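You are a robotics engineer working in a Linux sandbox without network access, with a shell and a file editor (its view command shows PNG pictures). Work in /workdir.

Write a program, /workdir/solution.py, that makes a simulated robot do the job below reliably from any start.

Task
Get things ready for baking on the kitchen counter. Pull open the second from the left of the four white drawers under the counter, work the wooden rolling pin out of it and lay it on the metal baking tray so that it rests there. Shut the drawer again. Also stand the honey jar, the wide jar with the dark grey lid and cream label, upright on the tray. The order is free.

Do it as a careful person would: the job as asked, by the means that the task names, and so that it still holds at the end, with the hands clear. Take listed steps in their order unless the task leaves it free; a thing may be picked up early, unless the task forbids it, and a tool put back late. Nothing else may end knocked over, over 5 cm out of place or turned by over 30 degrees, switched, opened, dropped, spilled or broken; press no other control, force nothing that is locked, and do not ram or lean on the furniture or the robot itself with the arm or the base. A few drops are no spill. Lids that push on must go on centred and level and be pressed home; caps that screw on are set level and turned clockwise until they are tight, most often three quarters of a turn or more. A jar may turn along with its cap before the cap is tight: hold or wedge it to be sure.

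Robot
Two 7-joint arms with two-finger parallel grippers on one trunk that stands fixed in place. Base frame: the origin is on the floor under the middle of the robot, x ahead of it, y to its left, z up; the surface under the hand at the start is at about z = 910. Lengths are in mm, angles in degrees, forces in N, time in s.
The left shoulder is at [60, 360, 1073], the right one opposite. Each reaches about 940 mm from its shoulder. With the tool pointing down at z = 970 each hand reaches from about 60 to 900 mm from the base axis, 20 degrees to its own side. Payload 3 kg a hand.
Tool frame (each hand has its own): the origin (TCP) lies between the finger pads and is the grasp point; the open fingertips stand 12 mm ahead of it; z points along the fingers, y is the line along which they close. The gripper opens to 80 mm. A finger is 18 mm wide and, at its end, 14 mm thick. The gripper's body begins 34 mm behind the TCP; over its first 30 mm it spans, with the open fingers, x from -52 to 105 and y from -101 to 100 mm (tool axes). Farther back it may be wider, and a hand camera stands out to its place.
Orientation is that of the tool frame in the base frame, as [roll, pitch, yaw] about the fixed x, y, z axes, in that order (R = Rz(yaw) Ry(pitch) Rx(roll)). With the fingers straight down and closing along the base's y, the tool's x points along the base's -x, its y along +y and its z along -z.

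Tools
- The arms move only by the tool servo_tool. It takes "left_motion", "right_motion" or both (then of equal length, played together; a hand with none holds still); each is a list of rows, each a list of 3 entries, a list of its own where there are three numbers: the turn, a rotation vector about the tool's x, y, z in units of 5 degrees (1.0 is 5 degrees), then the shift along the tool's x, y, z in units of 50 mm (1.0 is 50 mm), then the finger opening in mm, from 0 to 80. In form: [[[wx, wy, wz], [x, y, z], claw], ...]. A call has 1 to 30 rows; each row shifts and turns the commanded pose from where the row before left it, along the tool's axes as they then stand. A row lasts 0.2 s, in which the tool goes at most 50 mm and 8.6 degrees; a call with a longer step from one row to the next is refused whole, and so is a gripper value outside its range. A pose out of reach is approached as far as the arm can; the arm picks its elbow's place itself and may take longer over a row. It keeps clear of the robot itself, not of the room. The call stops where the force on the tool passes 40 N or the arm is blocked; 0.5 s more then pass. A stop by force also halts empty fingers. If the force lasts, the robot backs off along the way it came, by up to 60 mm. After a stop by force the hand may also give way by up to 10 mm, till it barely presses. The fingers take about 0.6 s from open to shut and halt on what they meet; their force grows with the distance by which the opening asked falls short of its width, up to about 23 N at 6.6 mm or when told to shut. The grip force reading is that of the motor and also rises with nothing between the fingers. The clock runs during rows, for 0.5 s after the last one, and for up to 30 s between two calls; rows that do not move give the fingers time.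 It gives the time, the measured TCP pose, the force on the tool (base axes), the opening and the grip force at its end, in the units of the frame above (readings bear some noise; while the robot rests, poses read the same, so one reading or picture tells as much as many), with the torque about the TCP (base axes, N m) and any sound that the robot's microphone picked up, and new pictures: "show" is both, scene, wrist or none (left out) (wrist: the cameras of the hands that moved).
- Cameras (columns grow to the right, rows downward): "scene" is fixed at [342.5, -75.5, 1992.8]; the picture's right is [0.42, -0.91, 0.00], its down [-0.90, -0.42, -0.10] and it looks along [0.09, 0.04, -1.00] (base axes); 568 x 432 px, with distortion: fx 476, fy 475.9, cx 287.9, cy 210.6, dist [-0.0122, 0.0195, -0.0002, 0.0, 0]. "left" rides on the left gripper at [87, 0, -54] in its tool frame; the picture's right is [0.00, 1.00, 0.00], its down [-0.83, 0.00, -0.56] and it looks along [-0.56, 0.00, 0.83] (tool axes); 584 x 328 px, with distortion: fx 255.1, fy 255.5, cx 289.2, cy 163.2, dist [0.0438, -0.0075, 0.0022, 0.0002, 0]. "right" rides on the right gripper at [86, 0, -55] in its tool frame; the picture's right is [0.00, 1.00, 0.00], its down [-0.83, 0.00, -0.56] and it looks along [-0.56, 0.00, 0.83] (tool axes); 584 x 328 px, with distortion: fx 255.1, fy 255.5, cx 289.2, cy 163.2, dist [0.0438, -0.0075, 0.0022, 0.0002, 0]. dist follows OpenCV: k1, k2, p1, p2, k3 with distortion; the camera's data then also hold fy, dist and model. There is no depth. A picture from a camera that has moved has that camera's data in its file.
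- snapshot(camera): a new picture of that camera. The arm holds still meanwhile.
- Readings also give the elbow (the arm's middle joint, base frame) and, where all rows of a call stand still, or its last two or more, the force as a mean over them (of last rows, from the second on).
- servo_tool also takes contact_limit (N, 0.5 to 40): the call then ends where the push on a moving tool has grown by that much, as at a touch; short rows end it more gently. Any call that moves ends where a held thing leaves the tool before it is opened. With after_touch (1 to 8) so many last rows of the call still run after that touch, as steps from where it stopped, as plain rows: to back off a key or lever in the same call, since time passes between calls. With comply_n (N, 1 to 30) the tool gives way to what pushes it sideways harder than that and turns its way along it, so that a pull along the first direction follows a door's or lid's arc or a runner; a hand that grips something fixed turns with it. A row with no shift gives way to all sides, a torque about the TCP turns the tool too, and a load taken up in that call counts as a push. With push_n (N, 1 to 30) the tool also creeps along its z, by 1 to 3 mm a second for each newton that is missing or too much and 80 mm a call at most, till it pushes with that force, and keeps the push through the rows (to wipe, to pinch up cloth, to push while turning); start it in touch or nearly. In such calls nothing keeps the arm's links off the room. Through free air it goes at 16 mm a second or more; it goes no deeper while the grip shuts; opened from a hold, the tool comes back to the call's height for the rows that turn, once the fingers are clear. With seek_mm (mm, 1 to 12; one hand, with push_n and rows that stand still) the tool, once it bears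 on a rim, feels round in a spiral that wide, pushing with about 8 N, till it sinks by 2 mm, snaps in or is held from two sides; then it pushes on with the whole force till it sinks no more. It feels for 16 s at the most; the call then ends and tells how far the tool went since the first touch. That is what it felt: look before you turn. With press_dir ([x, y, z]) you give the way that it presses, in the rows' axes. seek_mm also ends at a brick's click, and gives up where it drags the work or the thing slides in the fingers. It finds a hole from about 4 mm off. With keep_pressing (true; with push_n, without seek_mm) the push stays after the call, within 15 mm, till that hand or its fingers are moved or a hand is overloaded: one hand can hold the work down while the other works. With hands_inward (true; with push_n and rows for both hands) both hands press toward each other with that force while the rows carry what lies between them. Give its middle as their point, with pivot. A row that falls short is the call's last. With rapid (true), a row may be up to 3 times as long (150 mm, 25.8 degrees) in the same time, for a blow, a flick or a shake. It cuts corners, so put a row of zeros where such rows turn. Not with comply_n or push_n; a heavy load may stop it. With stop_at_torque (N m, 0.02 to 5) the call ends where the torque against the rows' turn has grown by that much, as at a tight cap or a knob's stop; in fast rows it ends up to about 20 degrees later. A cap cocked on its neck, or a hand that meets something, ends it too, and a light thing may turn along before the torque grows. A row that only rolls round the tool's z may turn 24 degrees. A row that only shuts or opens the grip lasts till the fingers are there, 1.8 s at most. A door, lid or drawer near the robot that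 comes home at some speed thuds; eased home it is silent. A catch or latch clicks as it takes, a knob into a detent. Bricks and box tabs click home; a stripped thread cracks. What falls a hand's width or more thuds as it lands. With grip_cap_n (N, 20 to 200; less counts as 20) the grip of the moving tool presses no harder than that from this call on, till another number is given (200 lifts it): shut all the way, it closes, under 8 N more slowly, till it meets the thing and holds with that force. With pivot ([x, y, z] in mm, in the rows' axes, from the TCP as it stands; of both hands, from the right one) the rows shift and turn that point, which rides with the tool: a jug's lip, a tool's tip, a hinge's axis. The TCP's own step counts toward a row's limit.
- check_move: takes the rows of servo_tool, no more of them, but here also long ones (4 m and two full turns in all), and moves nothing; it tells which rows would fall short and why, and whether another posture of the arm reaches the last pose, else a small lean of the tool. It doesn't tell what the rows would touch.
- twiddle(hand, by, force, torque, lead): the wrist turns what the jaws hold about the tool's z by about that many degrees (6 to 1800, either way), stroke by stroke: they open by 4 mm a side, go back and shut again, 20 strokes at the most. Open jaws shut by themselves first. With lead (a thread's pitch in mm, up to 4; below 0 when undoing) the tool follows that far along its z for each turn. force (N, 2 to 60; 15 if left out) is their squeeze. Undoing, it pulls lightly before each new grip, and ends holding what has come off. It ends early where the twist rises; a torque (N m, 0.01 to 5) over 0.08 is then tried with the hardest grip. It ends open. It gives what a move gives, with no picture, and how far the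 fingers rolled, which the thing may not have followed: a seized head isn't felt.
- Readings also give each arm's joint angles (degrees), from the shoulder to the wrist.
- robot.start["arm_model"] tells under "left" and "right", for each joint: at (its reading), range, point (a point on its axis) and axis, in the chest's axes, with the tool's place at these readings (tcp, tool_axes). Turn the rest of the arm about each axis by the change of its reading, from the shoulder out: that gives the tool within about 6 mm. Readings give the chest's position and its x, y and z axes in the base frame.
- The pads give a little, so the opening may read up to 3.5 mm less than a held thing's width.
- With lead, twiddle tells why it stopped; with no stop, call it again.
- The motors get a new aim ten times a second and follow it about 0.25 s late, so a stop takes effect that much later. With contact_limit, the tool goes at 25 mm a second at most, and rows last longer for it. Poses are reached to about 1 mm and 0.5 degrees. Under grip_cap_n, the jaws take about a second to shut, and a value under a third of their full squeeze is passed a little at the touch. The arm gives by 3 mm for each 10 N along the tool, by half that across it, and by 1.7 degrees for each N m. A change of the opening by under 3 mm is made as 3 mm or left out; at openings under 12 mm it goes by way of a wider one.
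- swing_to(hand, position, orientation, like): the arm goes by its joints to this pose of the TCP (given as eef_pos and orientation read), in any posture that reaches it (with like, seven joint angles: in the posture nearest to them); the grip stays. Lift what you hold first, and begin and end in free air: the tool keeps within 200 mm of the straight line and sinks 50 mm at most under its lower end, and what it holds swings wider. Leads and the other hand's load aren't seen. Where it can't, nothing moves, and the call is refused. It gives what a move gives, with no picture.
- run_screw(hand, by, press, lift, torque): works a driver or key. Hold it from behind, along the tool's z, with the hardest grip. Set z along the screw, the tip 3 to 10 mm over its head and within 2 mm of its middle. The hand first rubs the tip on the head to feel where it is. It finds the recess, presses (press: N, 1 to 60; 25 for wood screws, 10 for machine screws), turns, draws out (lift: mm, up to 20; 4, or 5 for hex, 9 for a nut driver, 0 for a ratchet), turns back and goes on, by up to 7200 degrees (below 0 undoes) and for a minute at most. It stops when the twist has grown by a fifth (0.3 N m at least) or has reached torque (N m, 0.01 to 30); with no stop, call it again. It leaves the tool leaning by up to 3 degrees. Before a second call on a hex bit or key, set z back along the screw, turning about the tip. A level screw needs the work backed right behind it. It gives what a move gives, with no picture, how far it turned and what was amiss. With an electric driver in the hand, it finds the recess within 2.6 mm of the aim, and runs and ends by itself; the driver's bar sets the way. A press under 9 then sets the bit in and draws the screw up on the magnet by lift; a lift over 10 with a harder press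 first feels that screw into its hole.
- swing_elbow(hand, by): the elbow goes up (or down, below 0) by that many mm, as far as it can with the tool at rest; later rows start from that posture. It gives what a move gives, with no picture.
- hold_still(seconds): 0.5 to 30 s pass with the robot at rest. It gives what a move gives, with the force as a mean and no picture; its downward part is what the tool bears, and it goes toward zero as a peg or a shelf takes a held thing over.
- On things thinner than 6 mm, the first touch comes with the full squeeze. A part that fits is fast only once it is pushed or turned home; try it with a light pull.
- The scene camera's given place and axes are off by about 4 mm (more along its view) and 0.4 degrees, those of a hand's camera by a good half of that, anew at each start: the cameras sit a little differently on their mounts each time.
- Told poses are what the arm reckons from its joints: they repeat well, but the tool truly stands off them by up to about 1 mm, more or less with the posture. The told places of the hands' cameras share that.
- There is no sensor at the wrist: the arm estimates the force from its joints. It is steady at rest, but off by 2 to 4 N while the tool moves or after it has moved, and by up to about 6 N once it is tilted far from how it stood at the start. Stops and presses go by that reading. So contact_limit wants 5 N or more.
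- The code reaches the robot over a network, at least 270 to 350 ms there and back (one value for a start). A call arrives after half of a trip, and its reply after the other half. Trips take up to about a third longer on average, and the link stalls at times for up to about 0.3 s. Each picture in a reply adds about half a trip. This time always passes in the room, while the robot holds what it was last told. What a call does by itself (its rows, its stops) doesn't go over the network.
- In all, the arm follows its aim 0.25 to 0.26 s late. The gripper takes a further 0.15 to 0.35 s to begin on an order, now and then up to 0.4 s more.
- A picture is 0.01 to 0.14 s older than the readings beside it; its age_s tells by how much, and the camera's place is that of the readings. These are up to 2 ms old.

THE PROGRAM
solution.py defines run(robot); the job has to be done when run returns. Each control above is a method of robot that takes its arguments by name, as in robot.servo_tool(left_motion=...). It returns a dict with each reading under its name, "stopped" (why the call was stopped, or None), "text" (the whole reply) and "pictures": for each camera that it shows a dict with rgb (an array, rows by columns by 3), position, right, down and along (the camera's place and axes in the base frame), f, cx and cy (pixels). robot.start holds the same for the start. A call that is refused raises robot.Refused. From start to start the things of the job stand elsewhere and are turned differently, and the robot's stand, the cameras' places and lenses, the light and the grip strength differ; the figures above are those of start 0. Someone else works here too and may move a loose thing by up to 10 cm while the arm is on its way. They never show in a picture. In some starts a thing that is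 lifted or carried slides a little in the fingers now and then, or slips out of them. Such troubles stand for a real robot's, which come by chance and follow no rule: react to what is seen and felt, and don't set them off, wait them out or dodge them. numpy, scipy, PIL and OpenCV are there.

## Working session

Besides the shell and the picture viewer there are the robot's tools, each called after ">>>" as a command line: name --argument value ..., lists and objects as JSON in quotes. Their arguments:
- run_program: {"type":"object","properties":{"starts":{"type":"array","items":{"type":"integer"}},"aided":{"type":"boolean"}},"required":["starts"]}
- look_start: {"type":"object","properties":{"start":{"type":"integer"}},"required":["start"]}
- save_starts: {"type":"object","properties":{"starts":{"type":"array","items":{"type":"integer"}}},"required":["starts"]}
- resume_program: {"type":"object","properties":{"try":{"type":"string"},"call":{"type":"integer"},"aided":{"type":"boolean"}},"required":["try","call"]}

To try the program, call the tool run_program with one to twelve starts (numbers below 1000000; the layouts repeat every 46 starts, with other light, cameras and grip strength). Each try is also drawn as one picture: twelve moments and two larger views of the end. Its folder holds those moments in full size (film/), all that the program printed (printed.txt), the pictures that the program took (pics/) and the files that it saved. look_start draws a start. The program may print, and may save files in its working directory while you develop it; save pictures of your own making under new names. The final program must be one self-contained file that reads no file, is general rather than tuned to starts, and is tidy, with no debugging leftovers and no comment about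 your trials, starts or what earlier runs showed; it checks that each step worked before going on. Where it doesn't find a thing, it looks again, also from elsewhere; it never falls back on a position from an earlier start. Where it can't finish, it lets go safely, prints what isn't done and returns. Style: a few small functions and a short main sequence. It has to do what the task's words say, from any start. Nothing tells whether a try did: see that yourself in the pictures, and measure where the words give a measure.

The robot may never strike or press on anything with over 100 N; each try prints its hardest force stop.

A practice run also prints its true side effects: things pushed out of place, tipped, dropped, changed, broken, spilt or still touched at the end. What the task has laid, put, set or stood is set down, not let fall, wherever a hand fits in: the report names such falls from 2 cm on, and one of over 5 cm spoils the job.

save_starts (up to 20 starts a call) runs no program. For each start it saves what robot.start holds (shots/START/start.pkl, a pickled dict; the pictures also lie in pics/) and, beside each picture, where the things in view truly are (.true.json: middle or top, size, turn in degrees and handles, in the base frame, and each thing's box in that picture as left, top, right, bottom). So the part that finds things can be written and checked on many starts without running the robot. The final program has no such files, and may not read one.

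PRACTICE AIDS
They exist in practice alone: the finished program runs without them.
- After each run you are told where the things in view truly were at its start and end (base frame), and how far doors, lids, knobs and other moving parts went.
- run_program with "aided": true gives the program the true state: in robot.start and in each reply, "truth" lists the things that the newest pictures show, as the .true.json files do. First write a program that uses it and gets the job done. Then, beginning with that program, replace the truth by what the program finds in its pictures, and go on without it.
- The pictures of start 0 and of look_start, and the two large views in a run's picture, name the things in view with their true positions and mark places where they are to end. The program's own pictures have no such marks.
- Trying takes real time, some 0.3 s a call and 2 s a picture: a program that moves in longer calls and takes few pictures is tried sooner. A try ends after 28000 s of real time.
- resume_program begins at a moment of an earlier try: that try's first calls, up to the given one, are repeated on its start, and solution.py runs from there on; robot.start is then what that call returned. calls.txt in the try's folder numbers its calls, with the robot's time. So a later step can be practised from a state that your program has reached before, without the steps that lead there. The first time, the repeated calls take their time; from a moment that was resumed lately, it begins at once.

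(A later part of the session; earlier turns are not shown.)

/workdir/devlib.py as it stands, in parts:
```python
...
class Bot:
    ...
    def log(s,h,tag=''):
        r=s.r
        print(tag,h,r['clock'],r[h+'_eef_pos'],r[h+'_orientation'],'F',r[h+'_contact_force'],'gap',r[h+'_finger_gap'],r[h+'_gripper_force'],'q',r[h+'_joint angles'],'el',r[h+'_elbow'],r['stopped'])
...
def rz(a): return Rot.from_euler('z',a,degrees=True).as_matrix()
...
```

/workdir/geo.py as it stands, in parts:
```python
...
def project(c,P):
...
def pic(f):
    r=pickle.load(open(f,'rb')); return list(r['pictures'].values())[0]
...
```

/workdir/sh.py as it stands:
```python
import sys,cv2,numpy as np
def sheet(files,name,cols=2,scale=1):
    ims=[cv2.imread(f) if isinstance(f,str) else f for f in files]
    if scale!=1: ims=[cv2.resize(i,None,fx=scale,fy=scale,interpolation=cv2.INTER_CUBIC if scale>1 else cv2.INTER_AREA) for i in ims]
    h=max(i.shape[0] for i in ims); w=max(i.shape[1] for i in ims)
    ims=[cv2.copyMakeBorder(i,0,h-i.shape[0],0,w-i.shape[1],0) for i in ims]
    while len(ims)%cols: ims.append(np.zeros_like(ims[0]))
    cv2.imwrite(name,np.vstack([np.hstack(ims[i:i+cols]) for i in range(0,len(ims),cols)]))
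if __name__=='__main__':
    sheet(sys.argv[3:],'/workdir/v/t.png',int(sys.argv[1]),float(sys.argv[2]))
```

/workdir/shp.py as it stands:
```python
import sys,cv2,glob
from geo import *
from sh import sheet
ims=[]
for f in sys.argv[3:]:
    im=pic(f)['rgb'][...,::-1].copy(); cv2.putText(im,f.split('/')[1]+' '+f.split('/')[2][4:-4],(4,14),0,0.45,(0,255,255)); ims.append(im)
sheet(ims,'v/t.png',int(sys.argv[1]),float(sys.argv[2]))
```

>>> run_program --starts '[3,4,6,9,10,15,17,26,28,29,33,47]' --aided true

```text
start 3: the program ran to its end; ended at 72 s after 38 calls; force stops 0; side effects: none; picture: runs/008_start3/film.png
truly, at the start (base frame, mm): second counter drawer middle [721.0, 162.0, 731.0], slid to 0.0 (shut 0.0, open 370.0); baking tray middle [668.0, 54.0, 922.0], turned 99.0 degrees; jar of honey middle [881.0, -136.0, 962.0], turned 160.0 degrees; rice cooker lever middle [733.0, -462.0, 974.0], slid to -0.0 (shut 0.0, open 16.0); rice cooker lid middle [890.0, -440.0, 1135.0], turned -90.0 degrees
truly, at the end (base frame, mm): second counter drawer middle [380.0, 162.0, 731.0], slid to 341.3 (shut 0.0, open 370.0); rolling pin middle [404.0, 189.0, 724.0], turned 106.0 degrees; baking tray middle [668.0, 54.0, 922.0], turned 99.0 degrees; jar of honey middle [881.0, -136.0, 962.0], turned 160.0 degrees
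truly, parts that move: second counter drawer slides from 0 (shut) to 370 (open) mm: 0 at the start, 0 to 341.3 on the way, 341.3 at the end; rice cooker lever slides from 0 (shut) to 16 (open) mm: -0 at the start, -0 to -0 on the way, -0 at the end; third counter drawer slides from 0 (shut) to 370 (open) mm: 0 at the start, 0 to 0 on the way, 0 at the end; first counter drawer slides from 0 (shut) to 370 (open) mm: 0 at the start, 0 to 0 on the way, 0 at the end; second counter door turns from 0 (shut) to 100 (open) degrees: 0 at the start, 0 to 0 on the way, 0 at the end
!jar right 28.8 [824.3, -151.1, 1051.8] [179.7, -52.3, 15.4] F [0.4, 0.8, -2.1] gap 79.9 0.1 q [10.3, 31.2, 2.6, 99.6, -22.5, -3.2, -160.4] el [290.1, -314.9, 1301.2] None
knob by right 15 True
F [-0.1, 0.7, -2.0] smax 343 341.3 PIN [227.  27. 724.] 16.0 [46.0, 360.0, 46.0]

start 4: the program ran to its end; ended at 72 s after 38 calls; force stops 0; side effects: none; picture: runs/008_start4/film.png
truly, at the start (base frame, mm): second counter drawer middle [721.0, 113.0, 731.0], slid to 0.0 (shut 0.0, open 370.0); baking tray middle [652.0, -116.0, 922.0], turned -58.0 degrees; jar of honey middle [892.0, -237.0, 962.0], turned 87.0 degrees; rice cooker lever middle [733.0, -512.0, 974.0], slid to -0.0 (shut 0.0, open 16.0); rice cooker lid middle [890.0, -490.0, 1135.0], turned -90.0 degrees; rice cooker pot middle [890.0, -490.0, 1033.0], turned -90.0 degrees; rice cooker middle [884.0, -491.0, 1005.0], turned -82.0 degrees
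truly, at the end (base frame, mm): second counter drawer middle [378.0, 112.0, 731.0], slid to 343.3 (shut 0.0, open 370.0); rolling pin middle [448.0, 103.0, 724.0], turned -78.0 degrees; baking tray middle [652.0, -116.0, 922.0], turned -58.0 degrees; jar of honey middle [892.0, -237.0, 962.0], turned 87.0 degrees
truly, parts that move: second counter drawer slides from 0 (shut) to 370 (open) mm: 0 at the start, 0 to 343.3 on the way, 343.3 at the end; rice cooker lever slides from 0 (shut) to 16 (open) mm: -0 at the start, -0 to -0 on the way, -0 at the end; third counter drawer slides from 0 (shut) to 370 (open) mm: 0 at the start, 0 to 0 on the way, 0 at the end; first counter drawer slides from 0 (shut) to 370 (open) mm: 0 at the start, 0 to 0 on the way, 0 at the end; second counter door turns from 0 (shut) to 100 (open) degrees: 0 at the start, 0 to 0 on the way, 0 at the end
!jar right 25.1 [832.3, -245.9, 1051.6] [-179.8, -51.8, 8.2] F [2.2, -0.4, 0.6] gap 79.9 0.0 q [5.5, 29.0, 1.4, 103.3, -12.7, -4.3, -168.8] el [284.0, -335.9, 1309.0] None
knob by right 15 True
F [3.5, 0.2, 0.8] smax 343 343.3 PIN [273.  -9. 724.] 12.0 [46.0, 360.0, 46.0]

start 6: the program ran to its end; ended at 65 s after 38 calls; force stops 0; side effects: none; picture: runs/008_start6/film.png
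truly, at the start (base frame, mm): second counter drawer middle [771.0, 162.0, 731.0], slid to 0.0 (shut 0.0, open 370.0); baking tray middle [740.0, 80.0, 922.0], turned 118.0 degrees; jar of honey middle [933.0, -201.0, 962.0], turned 151.0 degrees; rice cooker lever middle [783.0, -462.0, 974.0], slid to -0.0 (shut 0.0, open 16.0)
truly, at the end (base frame, mm): second counter drawer middle [416.0, 162.0, 731.0], slid to 355.2 (shut 0.0, open 370.0); rolling pin middle [500.0, 106.0, 724.0], turned 78.0 degrees; baking tray middle [740.0, 80.0, 922.0], turned 118.0 degrees; jar of honey middle [933.0, -201.0, 962.0], turned 151.0 degrees
truly, parts that move: second counter drawer slides from 0 (shut) to 370 (open) mm: 0 at the start, 0 to 355.2 on the way, 355.2 at the end; rice cooker lever slides from 0 (shut) to 16 (open) mm: -0 at the start, -0 to -0 on the way, -0 at the end; third counter drawer slides from 0 (shut) to 370 (open) mm: 0 at the start, 0 to 0 on the way, 0 at the end; fourth counter drawer slides from 0 (shut) to 370 (open) mm: 0 at the start, 0 to 0 on the way, 0 at the end; first counter drawer slides from 0 (shut) to 370 (open) mm: 0 at the start, 0 to 0 on the way, 0 at the end; second counter door turns from 0 (shut) to 100 (open) degrees: 0 at the start, 0 to 0 on the way, 0 at the end
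!jar right 24.2 [875.2, -211.0, 1053.1] [180.0, -52.3, 10.2] F [2.8, -0.8, 1.6] gap 80.0 0.0 q [4.3, 37.1, 5.1, 89.7, -19.1, 1.1, -164.4] el [314.9, -332.9, 1275.1] None
knob by right 15 True
F [1.1, 0.8, -0.1] smax 355 355.2 PIN [287. -56. 724.] -12.0 [46.0, 360.0, 46.0]

start 9: the program ran to its end; ended at 67 s after 38 calls; force stops 0; side effects: none; picture: runs/008_start9/film.png
truly, at the start (base frame, mm): second counter drawer middle [671.0, 112.0, 731.0], slid to 0.0 (shut 0.0, open 370.0); baking tray middle [571.0, -122.0, 922.0], turned 82.0 degrees; jar of honey middle [854.0, -202.0, 962.0], turned 79.0 degrees; rice cooker lever middle [683.0, -512.0, 974.0], slid to -0.0 (shut 0.0, open 16.0); rice cooker lid middle [840.0, -490.0, 1135.0], turned -90.0 degrees; rice cooker pot middle [840.0, -490.0, 1033.0], turned -90.0 degrees; rice cooker middle [834.0, -491.0, 1005.0], turned -82.0 degrees
truly, at the end (base frame, mm): second counter drawer middle [378.0, 112.0, 731.0], slid to 293.2 (shut 0.0, open 370.0); rolling pin middle [420.0, 101.0, 724.0], turned -63.0 degrees; baking tray middle [571.0, -122.0, 922.0], turned 82.0 degrees; jar of honey middle [854.0, -202.0, 962.0], turned 79.0 degrees
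truly, parts that move: second counter drawer slides from 0 (shut) to 370 (open) mm: 0 at the start, 0 to 293.2 on the way, 293.2 at the end; rice cooker lever slides from 0 (shut) to 16 (open) mm: -0 at the start, -0 to -0 on the way, -0 at the end; third counter drawer slides from 0 (shut) to 370 (open) mm: 0 at the start, 0 to 0 on the way, 0 at the end; first counter drawer slides from 0 (shut) to 370 (open) mm: 0 at the start, 0 to 0 on the way, 0 at the end; second counter door turns from 0 (shut) to 100 (open) degrees: 0 at the start, 0 to 0 on the way, 0 at the end
!jar right 24.4 [795.8, -212.8, 1052.4] [179.9, -52.0, 11.1] F [-2.8, 2.7, 0.2] gap 80.0 0.1 q [10.7, 24.5, -1.5, 110.8, -13.4, -7.5, -167.4] el [263.1, -324.0, 1326.1] None
knob by right 15 True
F [1.2, 6.5, -1.9] smax 293 293.2 PIN [245. -11. 724.] 27.0 [46.0, 360.0, 46.0]

start 10: the program ran to its end; ended at 69 s after 38 calls; force stops 0; side effects: none; picture: runs/008_start10/film.png
truly, at the start (base frame, mm): second counter drawer middle [721.0, 162.0, 731.0], slid to 0.0 (shut 0.0, open 370.0); baking tray middle [659.0, -23.0, 922.0], turned 91.0 degrees; jar of honey middle [832.0, 18.0, 962.0], turned 3.0 degrees; rice cooker lever middle [733.0, -462.0, 974.0], slid to -0.0 (shut 0.0, open 16.0); rice cooker lid middle [890.0, -440.0, 1135.0], turned -90.0 degrees
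truly, at the end (base frame, mm): second counter drawer middle [378.0, 162.0, 731.0], slid to 343.3 (shut 0.0, open 370.0); rolling pin middle [397.0, 210.0, 724.0], turned -71.0 degrees; baking tray middle [659.0, -23.0, 922.0], turned 91.0 degrees; jar of honey middle [832.0, 18.0, 962.0], turned 3.0 degrees
truly, parts that move: second counter drawer slides from 0 (shut) to 370 (open) mm: 0 at the start, 0 to 343.3 on the way, 343.3 at the end; rice cooker lever slides from 0 (shut) to 16 (open) mm: -0 at the start, -0 to -0 on the way, -0 at the end; third counter drawer slides from 0 (shut) to 370 (open) mm: 0 at the start, 0 to 0 on the way, 0 at the end; first counter drawer slides from 0 (shut) to 370 (open) mm: 0 at the start, 0 to 0 on the way, 0 at the end; second counter door turns from 0 (shut) to 100 (open) degrees: 0 at the start, 0 to 0 on the way, 0 at the end
!jar left 25.3 [778.0, 41.3, 1050.9] [-179.9, -51.9, -24.2] F [0.5, 0.2, -1.5] gap 80.0 0.1 q [18.6, 30.0, 3.0, 101.5, -21.3, -3.6, -161.7] el [275.9, 283.0, 1304.9] None
knob by right 15 True
F [2.5, -1.8, -3.1] smax 343 343.3 PIN [222.  48. 724.] 19.0 [46.0, 360.0, 46.0]

start 15: the program ran to its end; ended at 69 s after 38 calls; force stops 0; side effects: none; picture: runs/008_start15/film.png
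truly, at the start (base frame, mm): second counter drawer middle [771.0, 13.0, 731.0], slid to 0.0 (shut 0.0, open 370.0); baking tray middle [727.0, -157.0, 922.0], turned -140.0 degrees; jar of honey middle [980.0, -260.0, 962.0], turned -75.0 degrees
truly, at the end (base frame, mm): second counter drawer middle [417.0, 13.0, 731.0], slid to 354.1 (shut 0.0, open 370.0); rolling pin middle [516.0, -45.0, 724.0], turned -79.0 degrees; baking tray middle [727.0, -157.0, 922.0], turned -140.0 degrees; jar of honey middle [980.0, -260.0, 962.0], turned -75.0 degrees
truly, parts that move: second counter drawer slides from 0 (shut) to 370 (open) mm: 0 at the start, 0 to 354.1 on the way, 354.1 at the end; rice cooker lever slides from 0 (shut) to 16 (open) mm: -0 at the start, -0 to -0 on the way, -0 at the end; third counter drawer slides from 0 (shut) to 370 (open) mm: 0 at the start, 0 to 0 on the way, 0 at the end; first counter drawer slides from 0 (shut) to 370 (open) mm: 0 at the start, 0 to 0 on the way, 0 at the end; second counter door turns from 0 (shut) to 100 (open) degrees: 0 at the start, 0 to 0 on the way, 0 at the end
!jar right 24.5 [921.3, -266.1, 1051.5] [179.9, -52.0, 6.3] F [-1.3, -0.5, 0.4] gap 80.1 0.2 q [0.9, 44.6, 5.9, 77.1, -14.4, 6.7, -169.7] el [339.9, -346.9, 1240.9] None
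knob by right 15 True
F [-0.8, -4.0, 1.2] smax 355 354.1 PIN [302. -58. 724.] 11.0 [46.0, 360.0, 46.0]

start 17: the program ran to its end; ended at 65 s after 38 calls; force stops 0; side effects: none; picture: runs/008_start17/film.png
truly, at the start (base frame, mm): second counter drawer middle [660.0, -430.0, 731.0], slid to 0.0 (shut 0.0, open 370.0); baking tray middle [509.0, -505.0, 922.0], turned 57.0 degrees; jar of honey middle [586.0, -763.0, 962.0], turned 42.0 degrees; cumin jar middle [672.0, -714.0, 955.0], turned -120.0 degrees; bottle of vanilla essence middle [743.0, -672.0, 965.0], turned -120.0 degrees
truly, at the end (base frame, mm): second counter drawer middle [437.0, -207.0, 731.0], slid to 315.6 (shut 0.0, open 370.0); rolling pin middle [547.0, -183.0, 724.0], turned -138.0 degrees; baking tray middle [509.0, -505.0, 922.0], turned 57.0 degrees; jar of honey middle [586.0, -763.0, 962.0], turned 42.0 degrees
truly, parts that move: second counter drawer slides from 0 (shut) to 370 (open) mm: 0 at the start, 0 to 315.6 on the way, 315.6 at the end; rice cooker lever slides from 0 (shut) to 16 (open) mm: -0 at the start, -0 to -0 on the way, -0 at the end; third counter drawer slides from 0 (shut) to 370 (open) mm: 0 at the start, 0 to 0 on the way, 0 at the end; first counter drawer slides from 0 (shut) to 370 (open) mm: 0 at the start, 0 to 0 on the way, 0 at the end; second counter door turns from 0 (shut) to 100 (open) degrees: 0 at the start, 0 to 0 on the way, 0 at the end
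!jar right 24.0 [539.3, -727.0, 1051.8] [-179.8, -52.0, -37.2] F [2.3, 2.1, 2.4] gap 80.0 0.1 q [-74.0, 5.1, 39.6, 141.9, 12.8, -18.4, -193.1] el [136.1, -433.0, 1381.9] None
knob by right 15 True
F [6.1, 2.9, 0.5] smax 317 315.6 PIN [263.  95. 724.] -3.0 [46.0, 360.0, 46.0]

start 26: the program ran to its end; ended at 65 s after 40 calls; force stops 0; side effects: none; picture: runs/008_start26/film.png
truly, at the start (base frame, mm): second counter drawer middle [671.0, 13.0, 731.0], slid to 0.0 (shut 0.0, open 370.0); baking tray middle [634.0, -102.0, 922.0], turned 155.0 degrees; jar of honey middle [870.0, -298.0, 962.0], turned 171.0 degrees; jug of lemonade middle [943.0, 140.0, 995.0], turned 110.0 degrees; rice cooker lever middle [683.0, -612.0, 974.0], slid to -0.0 (shut 0.0, open 16.0); cumin jar middle [880.0, -180.0, 955.0], turned -75.0 degrees; rice cooker lid middle [840.0, -590.0, 1135.0], turned -90.0 degrees; tin of peas middle [970.0, 5.0, 952.0], turned -75.0 degrees; bottle of vanilla essence middle [900.0, -100.0, 965.0], turned -75.0 degrees; third counter drawer middle [671.0, -302.0, 731.0], slid to 0.0 (shut 0.0, open 370.0); bottle of soy sauce middle [960.0, -310.0, 1027.0], turned -75.0 degrees; rice cooker pot middle [840.0, -590.0, 1033.0], turned -90.0 degrees
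truly, at the end (base frame, mm): second counter drawer middle [378.0, 12.0, 731.0], slid to 293.2 (shut 0.0, open 370.0); rolling pin middle [433.0, 21.0, 724.0], turned 115.0 degrees; baking tray middle [634.0, -102.0, 922.0], turned 155.0 degrees; jar of honey middle [870.0, -298.0, 962.0], turned 171.0 degrees
truly, parts that move: second counter drawer slides from 0 (shut) to 370 (open) mm: 0 at the start, 0 to 293.2 on the way, 293.2 at the end; rice cooker lever slides from 0 (shut) to 16 (open) mm: -0 at the start, -0 to -0 on the way, -0 at the end; third counter drawer slides from 0 (shut) to 370 (open) mm: 0 at the start, 0 to 0 on the way, 0 at the end; first counter drawer slides from 0 (shut) to 370 (open) mm: 0 at the start, 0 to 0 on the way, 0 at the end; second counter door turns from 0 (shut) to 100 (open) degrees: 0 at the start, 0 to 0 on the way, 0 at the end
!jar right 23.0 [810.8, -302.2, 1051.2] [180.0, -52.0, 4.2] F [0.3, 0.4, 2.6] gap 79.9 0.1 q [4.2, 24.8, -0.9, 110.6, -6.6, -7.4, -173.7] el [267.1, -346.1, 1324.9] None
knob by right 30 True
F [1.2, -4.0, 1.5] smax 293 293.2 PIN [258.   8. 724.] 25.0 [46.0, 360.0, 46.0]

start 28: the program ran to its end; ended at 74 s after 42 calls; force stops 0; side effects: none; picture: runs/008_start28/film.png
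truly, at the start (base frame, mm): second counter drawer middle [721.0, 212.0, 731.0], slid to 0.0 (shut 0.0, open 370.0); baking tray middle [690.0, 106.0, 922.0], turned 113.0 degrees; jar of honey middle [900.0, -156.0, 962.0], turned -119.0 degrees; rice cooker lid middle [890.0, -390.0, 1135.0], turned -90.0 degrees; rice cooker lever middle [733.0, -412.0, 974.0], slid to -0.0 (shut 0.0, open 16.0); rice cooker pot middle [890.0, -390.0, 1033.0], turned -90.0 degrees; cumin jar middle [930.0, 20.0, 955.0], turned -75.0 degrees; bottle of soy sauce middle [1010.0, -110.0, 1027.0], turned -75.0 degrees; rice cooker middle [884.0, -391.0, 1005.0], turned -82.0 degrees; jar of instant coffee middle [1010.0, 0.0, 972.0], turned -75.0 degrees; bottle of vanilla essence middle [950.0, 100.0, 965.0], turned -75.0 degrees
truly, at the end (base frame, mm): second counter drawer middle [379.0, 212.0, 731.0], slid to 342.3 (shut 0.0, open 370.0); rolling pin middle [467.0, 235.0, 724.0], turned 100.0 degrees; baking tray middle [690.0, 106.0, 922.0], turned 113.0 degrees; jar of honey middle [900.0, -156.0, 962.0], turned -119.0 degrees
truly, parts that move: second counter drawer slides from 0 (shut) to 370 (open) mm: 0 at the start, 0 to 342.3 on the way, 342.3 at the end; rice cooker lever slides from 0 (shut) to 16 (open) mm: -0 at the start, -0 to -0 on the way, -0 at the end; third counter drawer slides from 0 (shut) to 370 (open) mm: 0 at the start, 0 to 0 on the way, 0 at the end; first counter drawer slides from 0 (shut) to 370 (open) mm: 0 at the start, 0 to 0 on the way, 0 at the end; second counter door turns from 0 (shut) to 100 (open) degrees: 0 at the start, 0 to 0 on the way, 0 at the end
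!jar right 25.7 [842.9, -167.9, 1051.7] [179.8, -52.0, 13.6] F [-2.9, 3.1, 1.1] gap 80.1 0.1 q [8.4, 33.4, 3.5, 95.8, -21.6, -1.1, -161.4] el [298.9, -320.0, 1291.9] None
knob by right 0 True
F [4.6, 0.6, 2.6] smax 343 342.3 PIN [291.  23. 724.] 10.0 [46.0, 360.0, 46.0]

start 29: the program ran to its end; ended at 64 s after 38 calls; force stops 0; side effects: none; picture: runs/008_start29/film.png
truly, at the start (base frame, mm): second counter drawer middle [721.0, -38.0, 731.0], slid to 0.0 (shut 0.0, open 370.0); baking tray middle [693.0, -199.0, 922.0], turned -23.0 degrees; jar of honey middle [930.0, -310.0, 962.0], turned -75.0 degrees; rice cooker lever middle [733.0, -662.0, 974.0], slid to -0.0 (shut 0.0, open 16.0)
truly, at the end (base frame, mm): second counter drawer middle [378.0, -38.0, 731.0], slid to 343.0 (shut 0.0, open 370.0); rolling pin middle [482.0, -30.0, 724.0], turned -68.0 degrees; baking tray middle [693.0, -199.0, 922.0], turned -23.0 degrees; jar of honey middle [930.0, -310.0, 962.0], turned -75.0 degrees
truly, parts that move: second counter drawer slides from 0 (shut) to 370 (open) mm: 0 at the start, 0 to 343 on the way, 343 at the end; rice cooker lever slides from 0 (shut) to 16 (open) mm: -0 at the start, -0 to -0 on the way, -0 at the end; first counter drawer slides from 0 (shut) to 370 (open) mm: 0 at the start, 0 to 0 on the way, 0 at the end; third counter drawer slides from 0 (shut) to 370 (open) mm: 0 at the start, 0 to 0 on the way, 0 at the end; second counter door turns from 0 (shut) to 100 (open) degrees: 0 at the start, 0 to 0 on the way, 0 at the end
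!jar right 22.7 [870.3, -312.9, 1052.2] [-179.9, -51.9, 2.9] F [-0.1, -0.8, -1.6] gap 79.9 0.1 q [-0.8, 34.1, 2.8, 94.7, -16.0, -0.7, -166.1] el [305.9, -358.9, 1288.1] None
knob by right 15 True
F [4.1, 4.6, -1.6] smax 343 343.0 PIN [307.   8. 724.] 22.0 [46.0, 360.0, 46.0]

start 33: the program ran to its end; ended at 65 s after 38 calls; force stops 0; side effects: none; picture: runs/008_start33/film.png
truly, at the start (base frame, mm): second counter drawer middle [660.0, -359.0, 731.0], slid to 0.0 (shut 0.0, open 370.0); baking tray middle [521.0, -380.0, 922.0], turned 140.0 degrees; jar of honey middle [567.0, -686.0, 962.0], turned 147.0 degrees; rice cooker lid middle [354.0, -905.0, 1135.0], turned -135.0 degrees; rice cooker lever middle [227.0, -810.0, 974.0], slid to -0.0 (shut 0.0, open 16.0); rice cooker pot middle [354.0, -905.0, 1033.0], turned -135.0 degrees; cumin jar middle [672.0, -643.0, 955.0], turned -120.0 degrees; rice cooker middle [349.0, -901.0, 1005.0], turned -127.0 degrees; bottle of soy sauce middle [637.0, -792.0, 1027.0], turned -120.0 degrees; jar of instant coffee middle [714.0, -714.0, 972.0], turned -120.0 degrees; bottle of vanilla essence middle [743.0, -601.0, 965.0], turned -120.0 degrees; third counter drawer middle [437.0, -582.0, 731.0], slid to 0.0 (shut 0.0, open 370.0)
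truly, at the end (base frame, mm): second counter drawer middle [437.0, -136.0, 731.0], slid to 316.2 (shut 0.0, open 370.0); rolling pin middle [481.0, -184.0, 724.0], turned -116.0 degrees; baking tray middle [520.0, -384.0, 922.0], turned 139.0 degrees; jar of honey middle [567.0, -686.0, 962.0], turned 147.0 degrees
truly, parts that move: second counter drawer slides from 0 (shut) to 370 (open) mm: 0 at the start, 0 to 316.2 on the way, 316.2 at the end; rice cooker lever slides from 0 (shut) to 16 (open) mm: -0 at the start, -0 to -0 on the way, -0 at the end; third counter drawer slides from 0 (shut) to 370 (open) mm: 0 at the start, 0 to 0 on the way, 0 at the end; first counter drawer slides from 0 (shut) to 370 (open) mm: 0 at the start, 0 to 0 on the way, 0 at the end; second counter door turns from 0 (shut) to 100 (open) degrees: 0 at the start, 0 to 0 on the way, 0 at the end
!jar right 25.1 [517.0, -654.6, 1051.7] [179.9, -52.3, -32.7] F [-1.3, -0.1, -0.5] gap 80.0 0.3 q [-90.7, -7.3, 51.5, 152.3, -23.8, -22.1, -157.3] el [123.9, -370.9, 1393.1] None
knob by right 15 True
F [3.6, -1.3, 3.3] smax 317 316.2 PIN [268.  -3. 724.] 19.0 [46.0, 360.0, 46.0]

start 47: the program ran to its end; ended at 69 s after 39 calls; force stops 0; side effects: none; picture: runs/008_start47/film.png
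truly, at the start (base frame, mm): second counter drawer middle [748.0, 271.0, 731.0], slid to 0.0 (shut 0.0, open 370.0); baking tray middle [810.0, 74.0, 922.0], turned -49.0 degrees; jar of honey middle [916.0, 318.0, 962.0], turned 48.0 degrees; jug of lemonade middle [851.0, 553.0, 995.0], turned 155.0 degrees
truly, at the end (base frame, mm): second counter drawer middle [497.0, 20.0, 731.0], slid to 355.6 (shut 0.0, open 370.0); rolling pin middle [571.0, 64.0, 724.0], turned 145.0 degrees; baking tray middle [810.0, 74.0, 922.0], turned -49.0 degrees; jar of honey middle [916.0, 318.0, 962.0], turned 48.0 degrees
truly, parts that move: second counter drawer slides from 0 (shut) to 370 (open) mm: 0 at the start, 0 to 355.6 on the way, 355.6 at the end; third counter drawer slides from 0 (shut) to 370 (open) mm: 0 at the start, 0 to 0 on the way, 0 at the end; first counter drawer slides from 0 (shut) to 370 (open) mm: 0 at the start, 0 to 0 on the way, 0 at the end; second counter door turns from 0 (shut) to 100 (open) degrees: 0 at the start, 0 to 0 on the way, 0 at the end
!jar left 28.0 [856.0, 321.8, 1050.7] [179.9, -52.0, -2.6] F [1.8, -0.7, -2.3] gap 80.2 0.0 q [0.0, 31.7, 1.5, 99.2, -11.3, -3.0, -170.1] el [296.2, 358.0, 1298.1] None
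knob by left -15 True
F [1.3, 0.8, 1.9] smax 355 355.6 PIN [286. -21. 724.] 10.0 [46.0, 360.0, 46.0]
```

```bash
cd /workdir; cat > tr.py <<'E'
import json,glob,numpy as np
from devlib import rz
def truths(s):
    T={}
    for f in glob.glob(f'/workdir/shots/{s%46}/pics/*.true.json'):
        for t in json.load(open(f))['things']: T[t['name']]=t
    d=T['second counter drawer']; k=np.array(d['handles'][0]); k[2]=0
    yaw=round(np.degrees(np.arctan2(-d['axis'][1],-d['axis'][0])))
    return T,k,yaw
if __name__=='__main__':
  for s in range(36):
    T,k,yaw=truths(s); t=T['baking tray']; c=rz(-yaw)@(t['centre']-k); a=t['yaw']-yaw
    g=np.array([[x,y,0] for x in np.linspace(-150,150,61) for y in np.linspace(-110,110,45)])@rz(a).T+c
    m=abs(g[:,1])<115
    j=rz(-yaw)@(T['jar of honey']['centre']-k)
    print(s,k[:2],yaw,'tray',c[:2].round(),round(a%180),'minx',round(g[:,0].min()),'lip',round(g[m,0].min()) if m.any() else None,'maxx',round(g[:,0].max()),'jar',j[:2].round())
E
python3 tr.py; python3 shp.py 3 1 runs/008_start{28,33}/*side.pkl runs/008_start28/*07*jar.pkl runs/008_start17/*half.pkl runs/008_start{17,9,15}/*_pin.pkl
```

```text
0 [468. 163.] 0 tray [ 155. -111.] 136 minx -29 lip -29 maxx 339 jar [ 396. -323.]
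1 [605. 128.] 45 tray [ 107. -182.] 86 minx -13 lip 2 maxx 228 jar [355. -85.]
2 [568. 112.] 0 tray [ 133. -291.] 179 minx -19 lip None maxx 285 jar [ 393. -330.]
3 [518. 162.] 0 tray [ 150. -108.] 99 minx 18 lip 18 maxx 282 jar [ 363. -298.]
4 [518. 112.] 0 tray [ 134. -228.] 122 minx -39 lip 33 maxx 307 jar [ 374. -349.]
5 [568. 112.] 0 tray [170. -96.] 154 minx -13 lip -4 maxx 353 jar [ 351. -322.]
6 [568. 162.] 0 tray [172. -82.] 118 minx 4 lip 4 maxx 340 jar [ 365. -363.]
7 [ 517. -287.] -45 tray [194. -94.] 87 minx 77 lip 83 maxx 312 jar [ 373. -355.]
8 [468. 112.] 0 tray [ 154. -196.] 105 minx 9 lip 9 maxx 299 jar [ 385. -294.]
9 [468. 112.] 0 tray [ 103. -234.] 82 minx -27 lip 9 maxx 233 jar [ 386. -314.]
10 [518. 162.] 0 tray [ 141. -185.] 91 minx 28 lip 28 maxx 254 jar [ 314. -144.]
11 [568. 162.] 0 tray [189. -88.] 8 minx 25 lip 25 maxx 353 jar [ 373. -365.]
12 [568. 112.] 0 tray [ 187. -106.] 146 minx 1 lip 1 maxx 373 jar [ 369. -356.]
13 [568. 112.] 0 tray [ 152. -150.] 125 minx -24 lip -24 maxx 328 jar [ 400. -343.]
14 [568. 162.] 0 tray [ 135. -146.] 53 minx -43 lip 23 maxx 313 jar [ 379. -286.]
15 [568.  13.] 0 tray [ 159. -170.] 40 minx -27 lip 54 maxx 345 jar [ 412. -273.]
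16 [518. 163.] 0 tray [ 164. -173.] 167 minx -7 lip 23 maxx 335 jar [ 390. -336.]
17 [ 517. -287.] -45 tray [ 148. -160.] 102 minx 10 lip 10 maxx 287 jar [ 385. -288.]
18 [518. 212.] 0 tray [ 220. -206.] 89 minx 107 lip 112 maxx 333 jar [ 389. -295.]
19 [518. 162.] 0 tray [ 120. -228.] 99 minx -12 lip -12 maxx 252 jar [ 361. -344.]
20 [518. 162.] 0 tray [ 214. -140.] 91 minx 101 lip 101 maxx 327 jar [ 377. -364.]
21 [568. 112.] 0 tray [ 172. -203.] 5 minx 13 lip 13 maxx 331 jar [ 400. -308.]
22 [518. 112.] 0 tray [ 142. -229.] 130 minx -39 lip 46 maxx 323 jar [ 412. -272.]
23 [568. 112.] 0 tray [ 132. -176.] 121 minx -40 lip -40 maxx 304 jar [ 395. -281.]
24 [518. 163.] 0 tray [142. -90.] 79 minx 5 lip 25 maxx 279 jar [ 389. -296.]
25 [468. 163.] 0 tray [ 197. -247.] 87 minx 79 lip 94 maxx 315 jar [ 378. -315.]
26 [468.  13.] 0 tray [ 166. -115.] 155 minx -16 lip 3 maxx 348 jar [ 402. -311.]
27 [568. 112.] 0 tray [ 130. -181.] 172 minx -34 lip -12 maxx 294 jar [ 354. -277.]
28 [518. 212.] 0 tray [ 172. -106.] 113 minx 12 lip 12 maxx 332 jar [ 382. -368.]
29 [518. -38.] 0 tray [ 175. -161.] 157 minx -6 lip 33 maxx 356 jar [ 412. -272.]
30 [518. 212.] 0 tray [ 175. -105.] 167 minx 4 lip 20 maxx 346 jar [ 308. -315.]
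31 [568. 112.] 0 tray [195. -88.] 9 minx 30 lip 30 maxx 360 jar [ 396. -354.]
32 [518. 212.] 0 tray [ 151. -215.] 3 minx -5 lip -5 maxx 307 jar [ 357. -319.]
33 [ 517. -216.] -45 tray [ 119. -113.] 5 minx -40 lip -40 maxx 278 jar [ 368. -297.]
34 [518. 162.] 0 tray [212. -89.] 4 minx 55 lip 55 maxx 369 jar [ 396. -321.]
35 [568. 112.] 0 tray [ 178. -109.] 53 minx 0 lip 36 maxx 356 jar [ 390. -366.]
```

View /workdir/v/t.png

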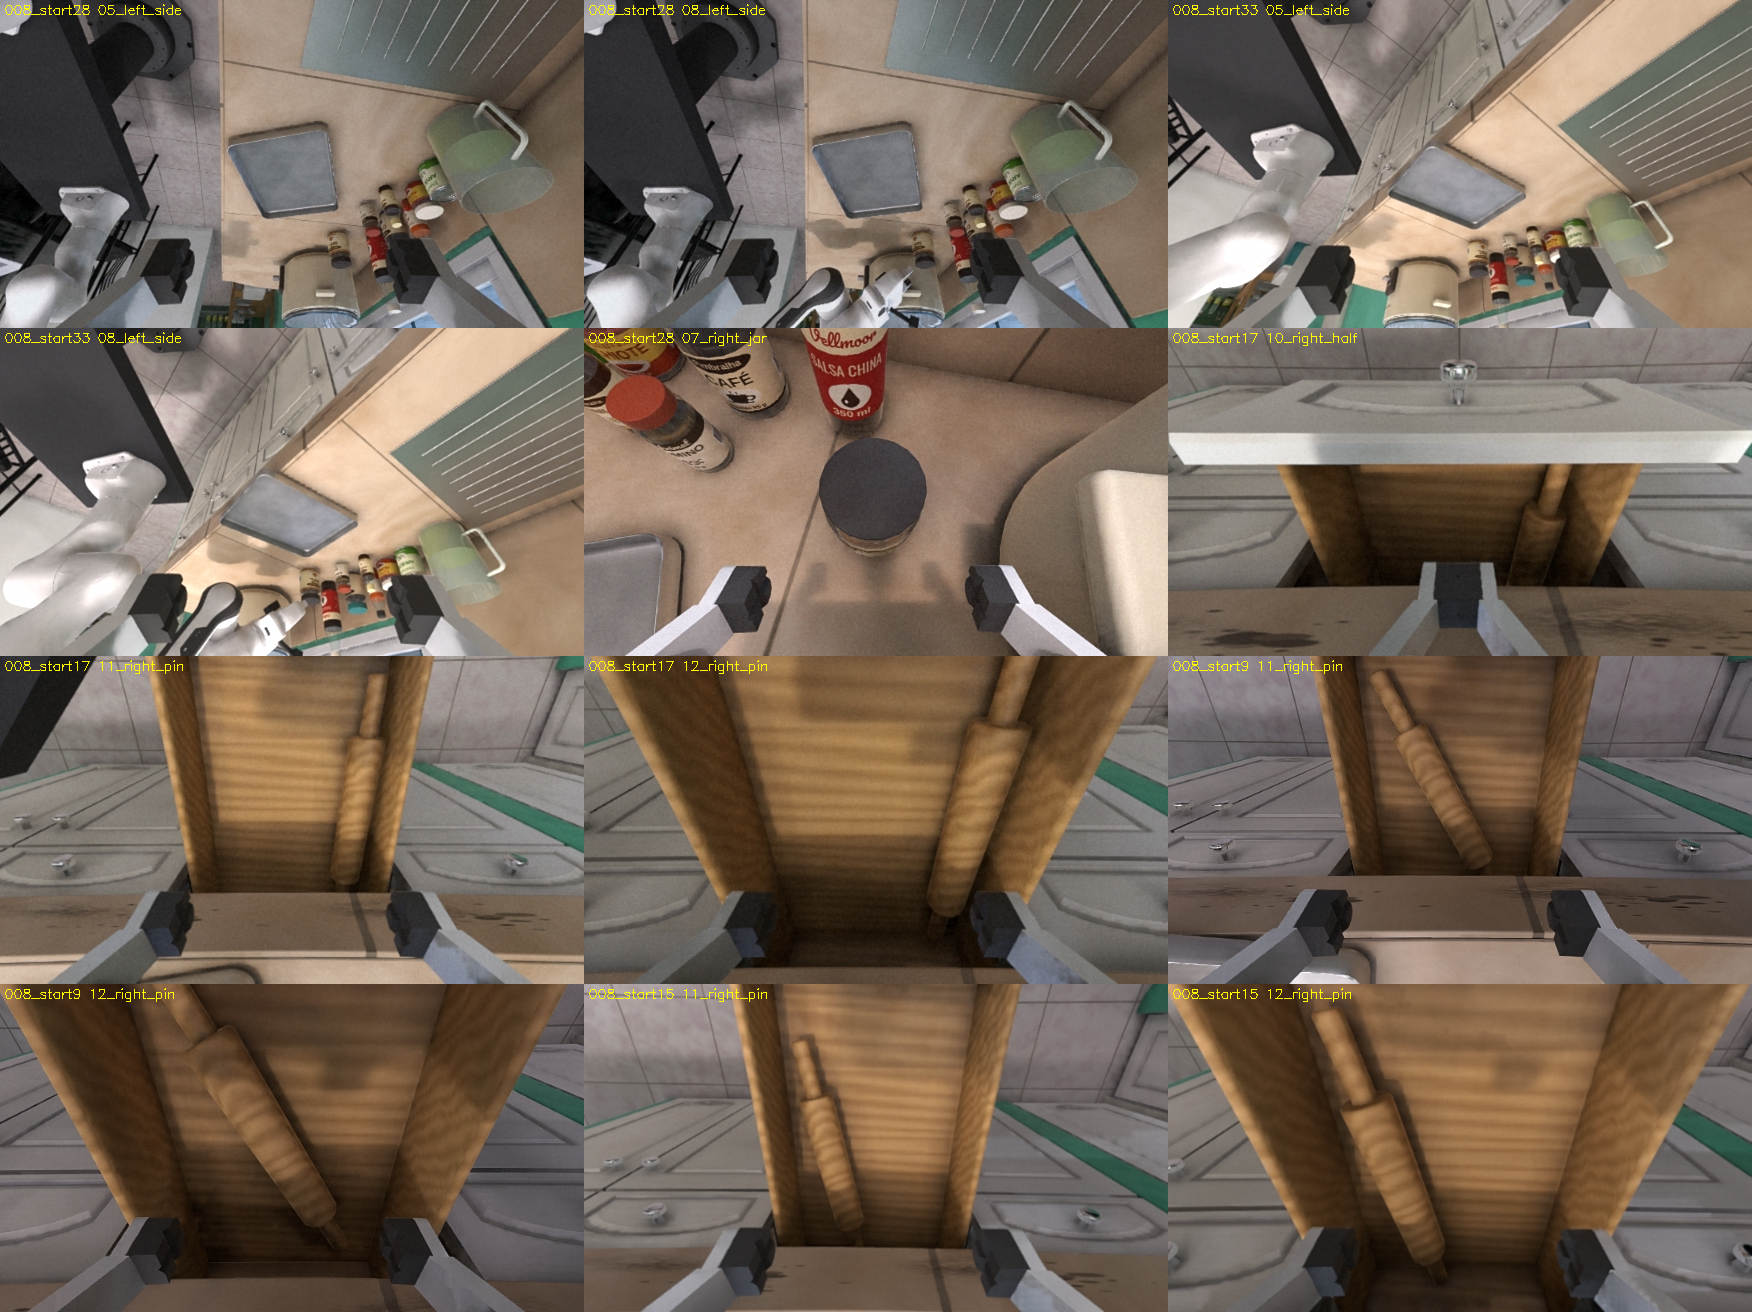

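```bash
cd /workdir; cat > col.py <<'E'
from geo import *
from tr import truths
from devlib import rz
import glob,re
def chroma(c):
    f=np.log(cv2.GaussianBlur(c['rgb'].astype(np.float32),(0,0),1.0)+4)
    return f.mean(-1),f[...,0]-f[...,2],f[...,1]-(f[...,0]+f[...,2])/2
def samp(c,ims,P):
    uv=project(c,P); ok=np.isfinite(uv[:,0])&(uv[:,0]>2)&(uv[:,0]<580)&(uv[:,1]>2)&(uv[:,1]<228)
    if ok.sum()<3: return '       -        '
    u=uv[ok].astype(int); return '%4.1f %5.2f %5.2f'%tuple(np.median(i[u[:,1],u[:,0]]) for i in ims)
def box(x0,x1,y0,y1,z0,z1,n=200):
    return np.random.rand(n,3)*[x1-x0,y1-y0,z1-z0]+[x0,y0,z0]
if __name__=='__main__':
  print('   front: band | fronts | floor | post   top: counter | tray | cooker | lid | label')
  for r in sorted(glob.glob('runs/008*')):
    s=int(re.findall(r'\d+',r)[-1]); T,k,yaw=truths(s); K=lambda P:k+P@rz(yaw).T
    c=pic(glob.glob(r+'/snap00*')[0]); I=chroma(c)
    o=[samp(c,I,K(b)) for b in (box(0,0,-300,500,845,900),box(23,23,-300,450,500,800),box(-300,-50,-300,500,0,0),box(23,23,485,545,400,780))]
    c=pic(glob.glob(r+'/snap02*')[0]); I=chroma(c)
    o+=[samp(c,I,K(box(20,300,-450,-380,910,910))),samp(c,I,box(-60,60,-60,60,912,912)+np.r_[T['baking tray']['centre'][:2],0])]
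    c=pic(glob.glob(r+'/snap04*')[0]); I=chroma(c); j=np.r_[T['jar of honey']['centre'][:2],0]
    o+=[samp(c,I,K(box(260,265,-550,-530,940,1030))),samp(c,I,box(-15,15,-15,15,1015,1015)+j),samp(c,I,box(-5,5,-5,5,930,965)+j-rz(yaw)@[34,0,0])]
    print('%2d'%s,'|'.join(o))
E
python3 col.py
```

```text
   front: band | fronts | floor | post   top: counter | tray | cooker | lid | label
10  4.7  0.32 -0.01| 4.9  0.08 -0.01| 4.8  0.07 -0.04| 4.5 -0.49  0.42| 5.3  0.31 -0.01| 5.5  0.02 -0.01| 5.0  0.27  0.02| 4.3  0.14 -0.03| 4.9  0.31  0.05
15  4.7  0.35 -0.03| 5.0  0.13 -0.03| 4.9  0.14 -0.06| 4.5 -0.44  0.40| 5.2  0.26 -0.00| 5.3 -0.14 -0.01| 5.0  0.30  0.03| 4.6 -0.09 -0.04| 4.9  0.36  0.02
17  4.8  0.45  0.00| 5.1  0.12 -0.01| 5.2  0.16 -0.02| 4.6 -0.46  0.46| 5.2  0.27  0.01| 5.3 -0.18 -0.02| 5.0  0.29  0.04| 4.5 -0.12 -0.05| 5.0  0.36  0.07
26  4.6  0.34  0.01| 4.8  0.12  0.00| 4.8  0.10 -0.02| 4.3 -0.40  0.41| 5.0  0.35  0.01| 4.8 -0.02  0.01| 4.7  0.36  0.03| 4.1  0.08 -0.03| 4.6  0.29  0.01
28  4.6  0.30  0.00| 4.8  0.07  0.00| 4.7  0.06 -0.02| 4.3 -0.48  0.41| 5.1  0.34 -0.01| 4.9 -0.10 -0.01| 4.8  0.37  0.02| 4.1  0.02 -0.06| 4.8  0.39  0.02
29  4.8  0.29  0.02| 5.1  0.04  0.01| 5.0  0.04 -0.02| 4.5 -0.51  0.43| 5.2  0.23  0.01| 5.1 -0.09  0.03| 5.2  0.17  0.03| 4.2  0.03 -0.02| 4.9  0.30  0.05
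 3  4.5  0.46  0.01| 4.7  0.21  0.01| 4.6  0.21 -0.02| 4.2 -0.37  0.45| 5.1  0.33  0.02| 5.1 -0.02  0.01| 4.9  0.32  0.05| 4.5  0.05 -0.02| 4.9  0.24  0.02
33  4.6  0.38  0.01| 4.9  0.08 -0.00| 5.0  0.11 -0.02| 4.4 -0.47  0.45| 4.8  0.34  0.02| 4.5 -0.04  0.04| 4.8  0.33  0.05| 3.9  0.07 -0.03| 4.9  0.37  0.07
 4  4.7  0.28  0.01| 4.9  0.04  0.00| 4.8  0.03 -0.02| 4.4 -0.52  0.43| 5.1  0.29  0.01| 5.1 -0.02  0.00| 4.8  0.27  0.04| 4.3  0.09 -0.04| 4.9  0.33  0.07
47  4.5  0.30  0.01| 4.9  0.09  0.01| 4.9  0.08 -0.02|       -        | 5.1  0.32  0.02| 5.0 -0.03  0.03| 5.0  0.29  0.04| 3.9  0.15 -0.01| 4.9  0.38  0.07
 6  4.1  0.31  0.01| 4.3  0.05  0.01| 4.3  0.05 -0.03| 3.8 -0.60  0.48| 5.2  0.27  0.02| 4.9 -0.11  0.04| 4.9  0.26  0.04| 4.2 -0.03 -0.01| 4.7  0.18  0.02
 9  4.5  0.27 -0.02| 4.7  0.04 -0.03|       -        | 4.3 -0.49  0.39| 5.0  0.26 -0.01| 5.3 -0.00 -0.02| 4.9  0.25  0.00| 4.7  0.04 -0.04| 5.0  0.33  0.04
```

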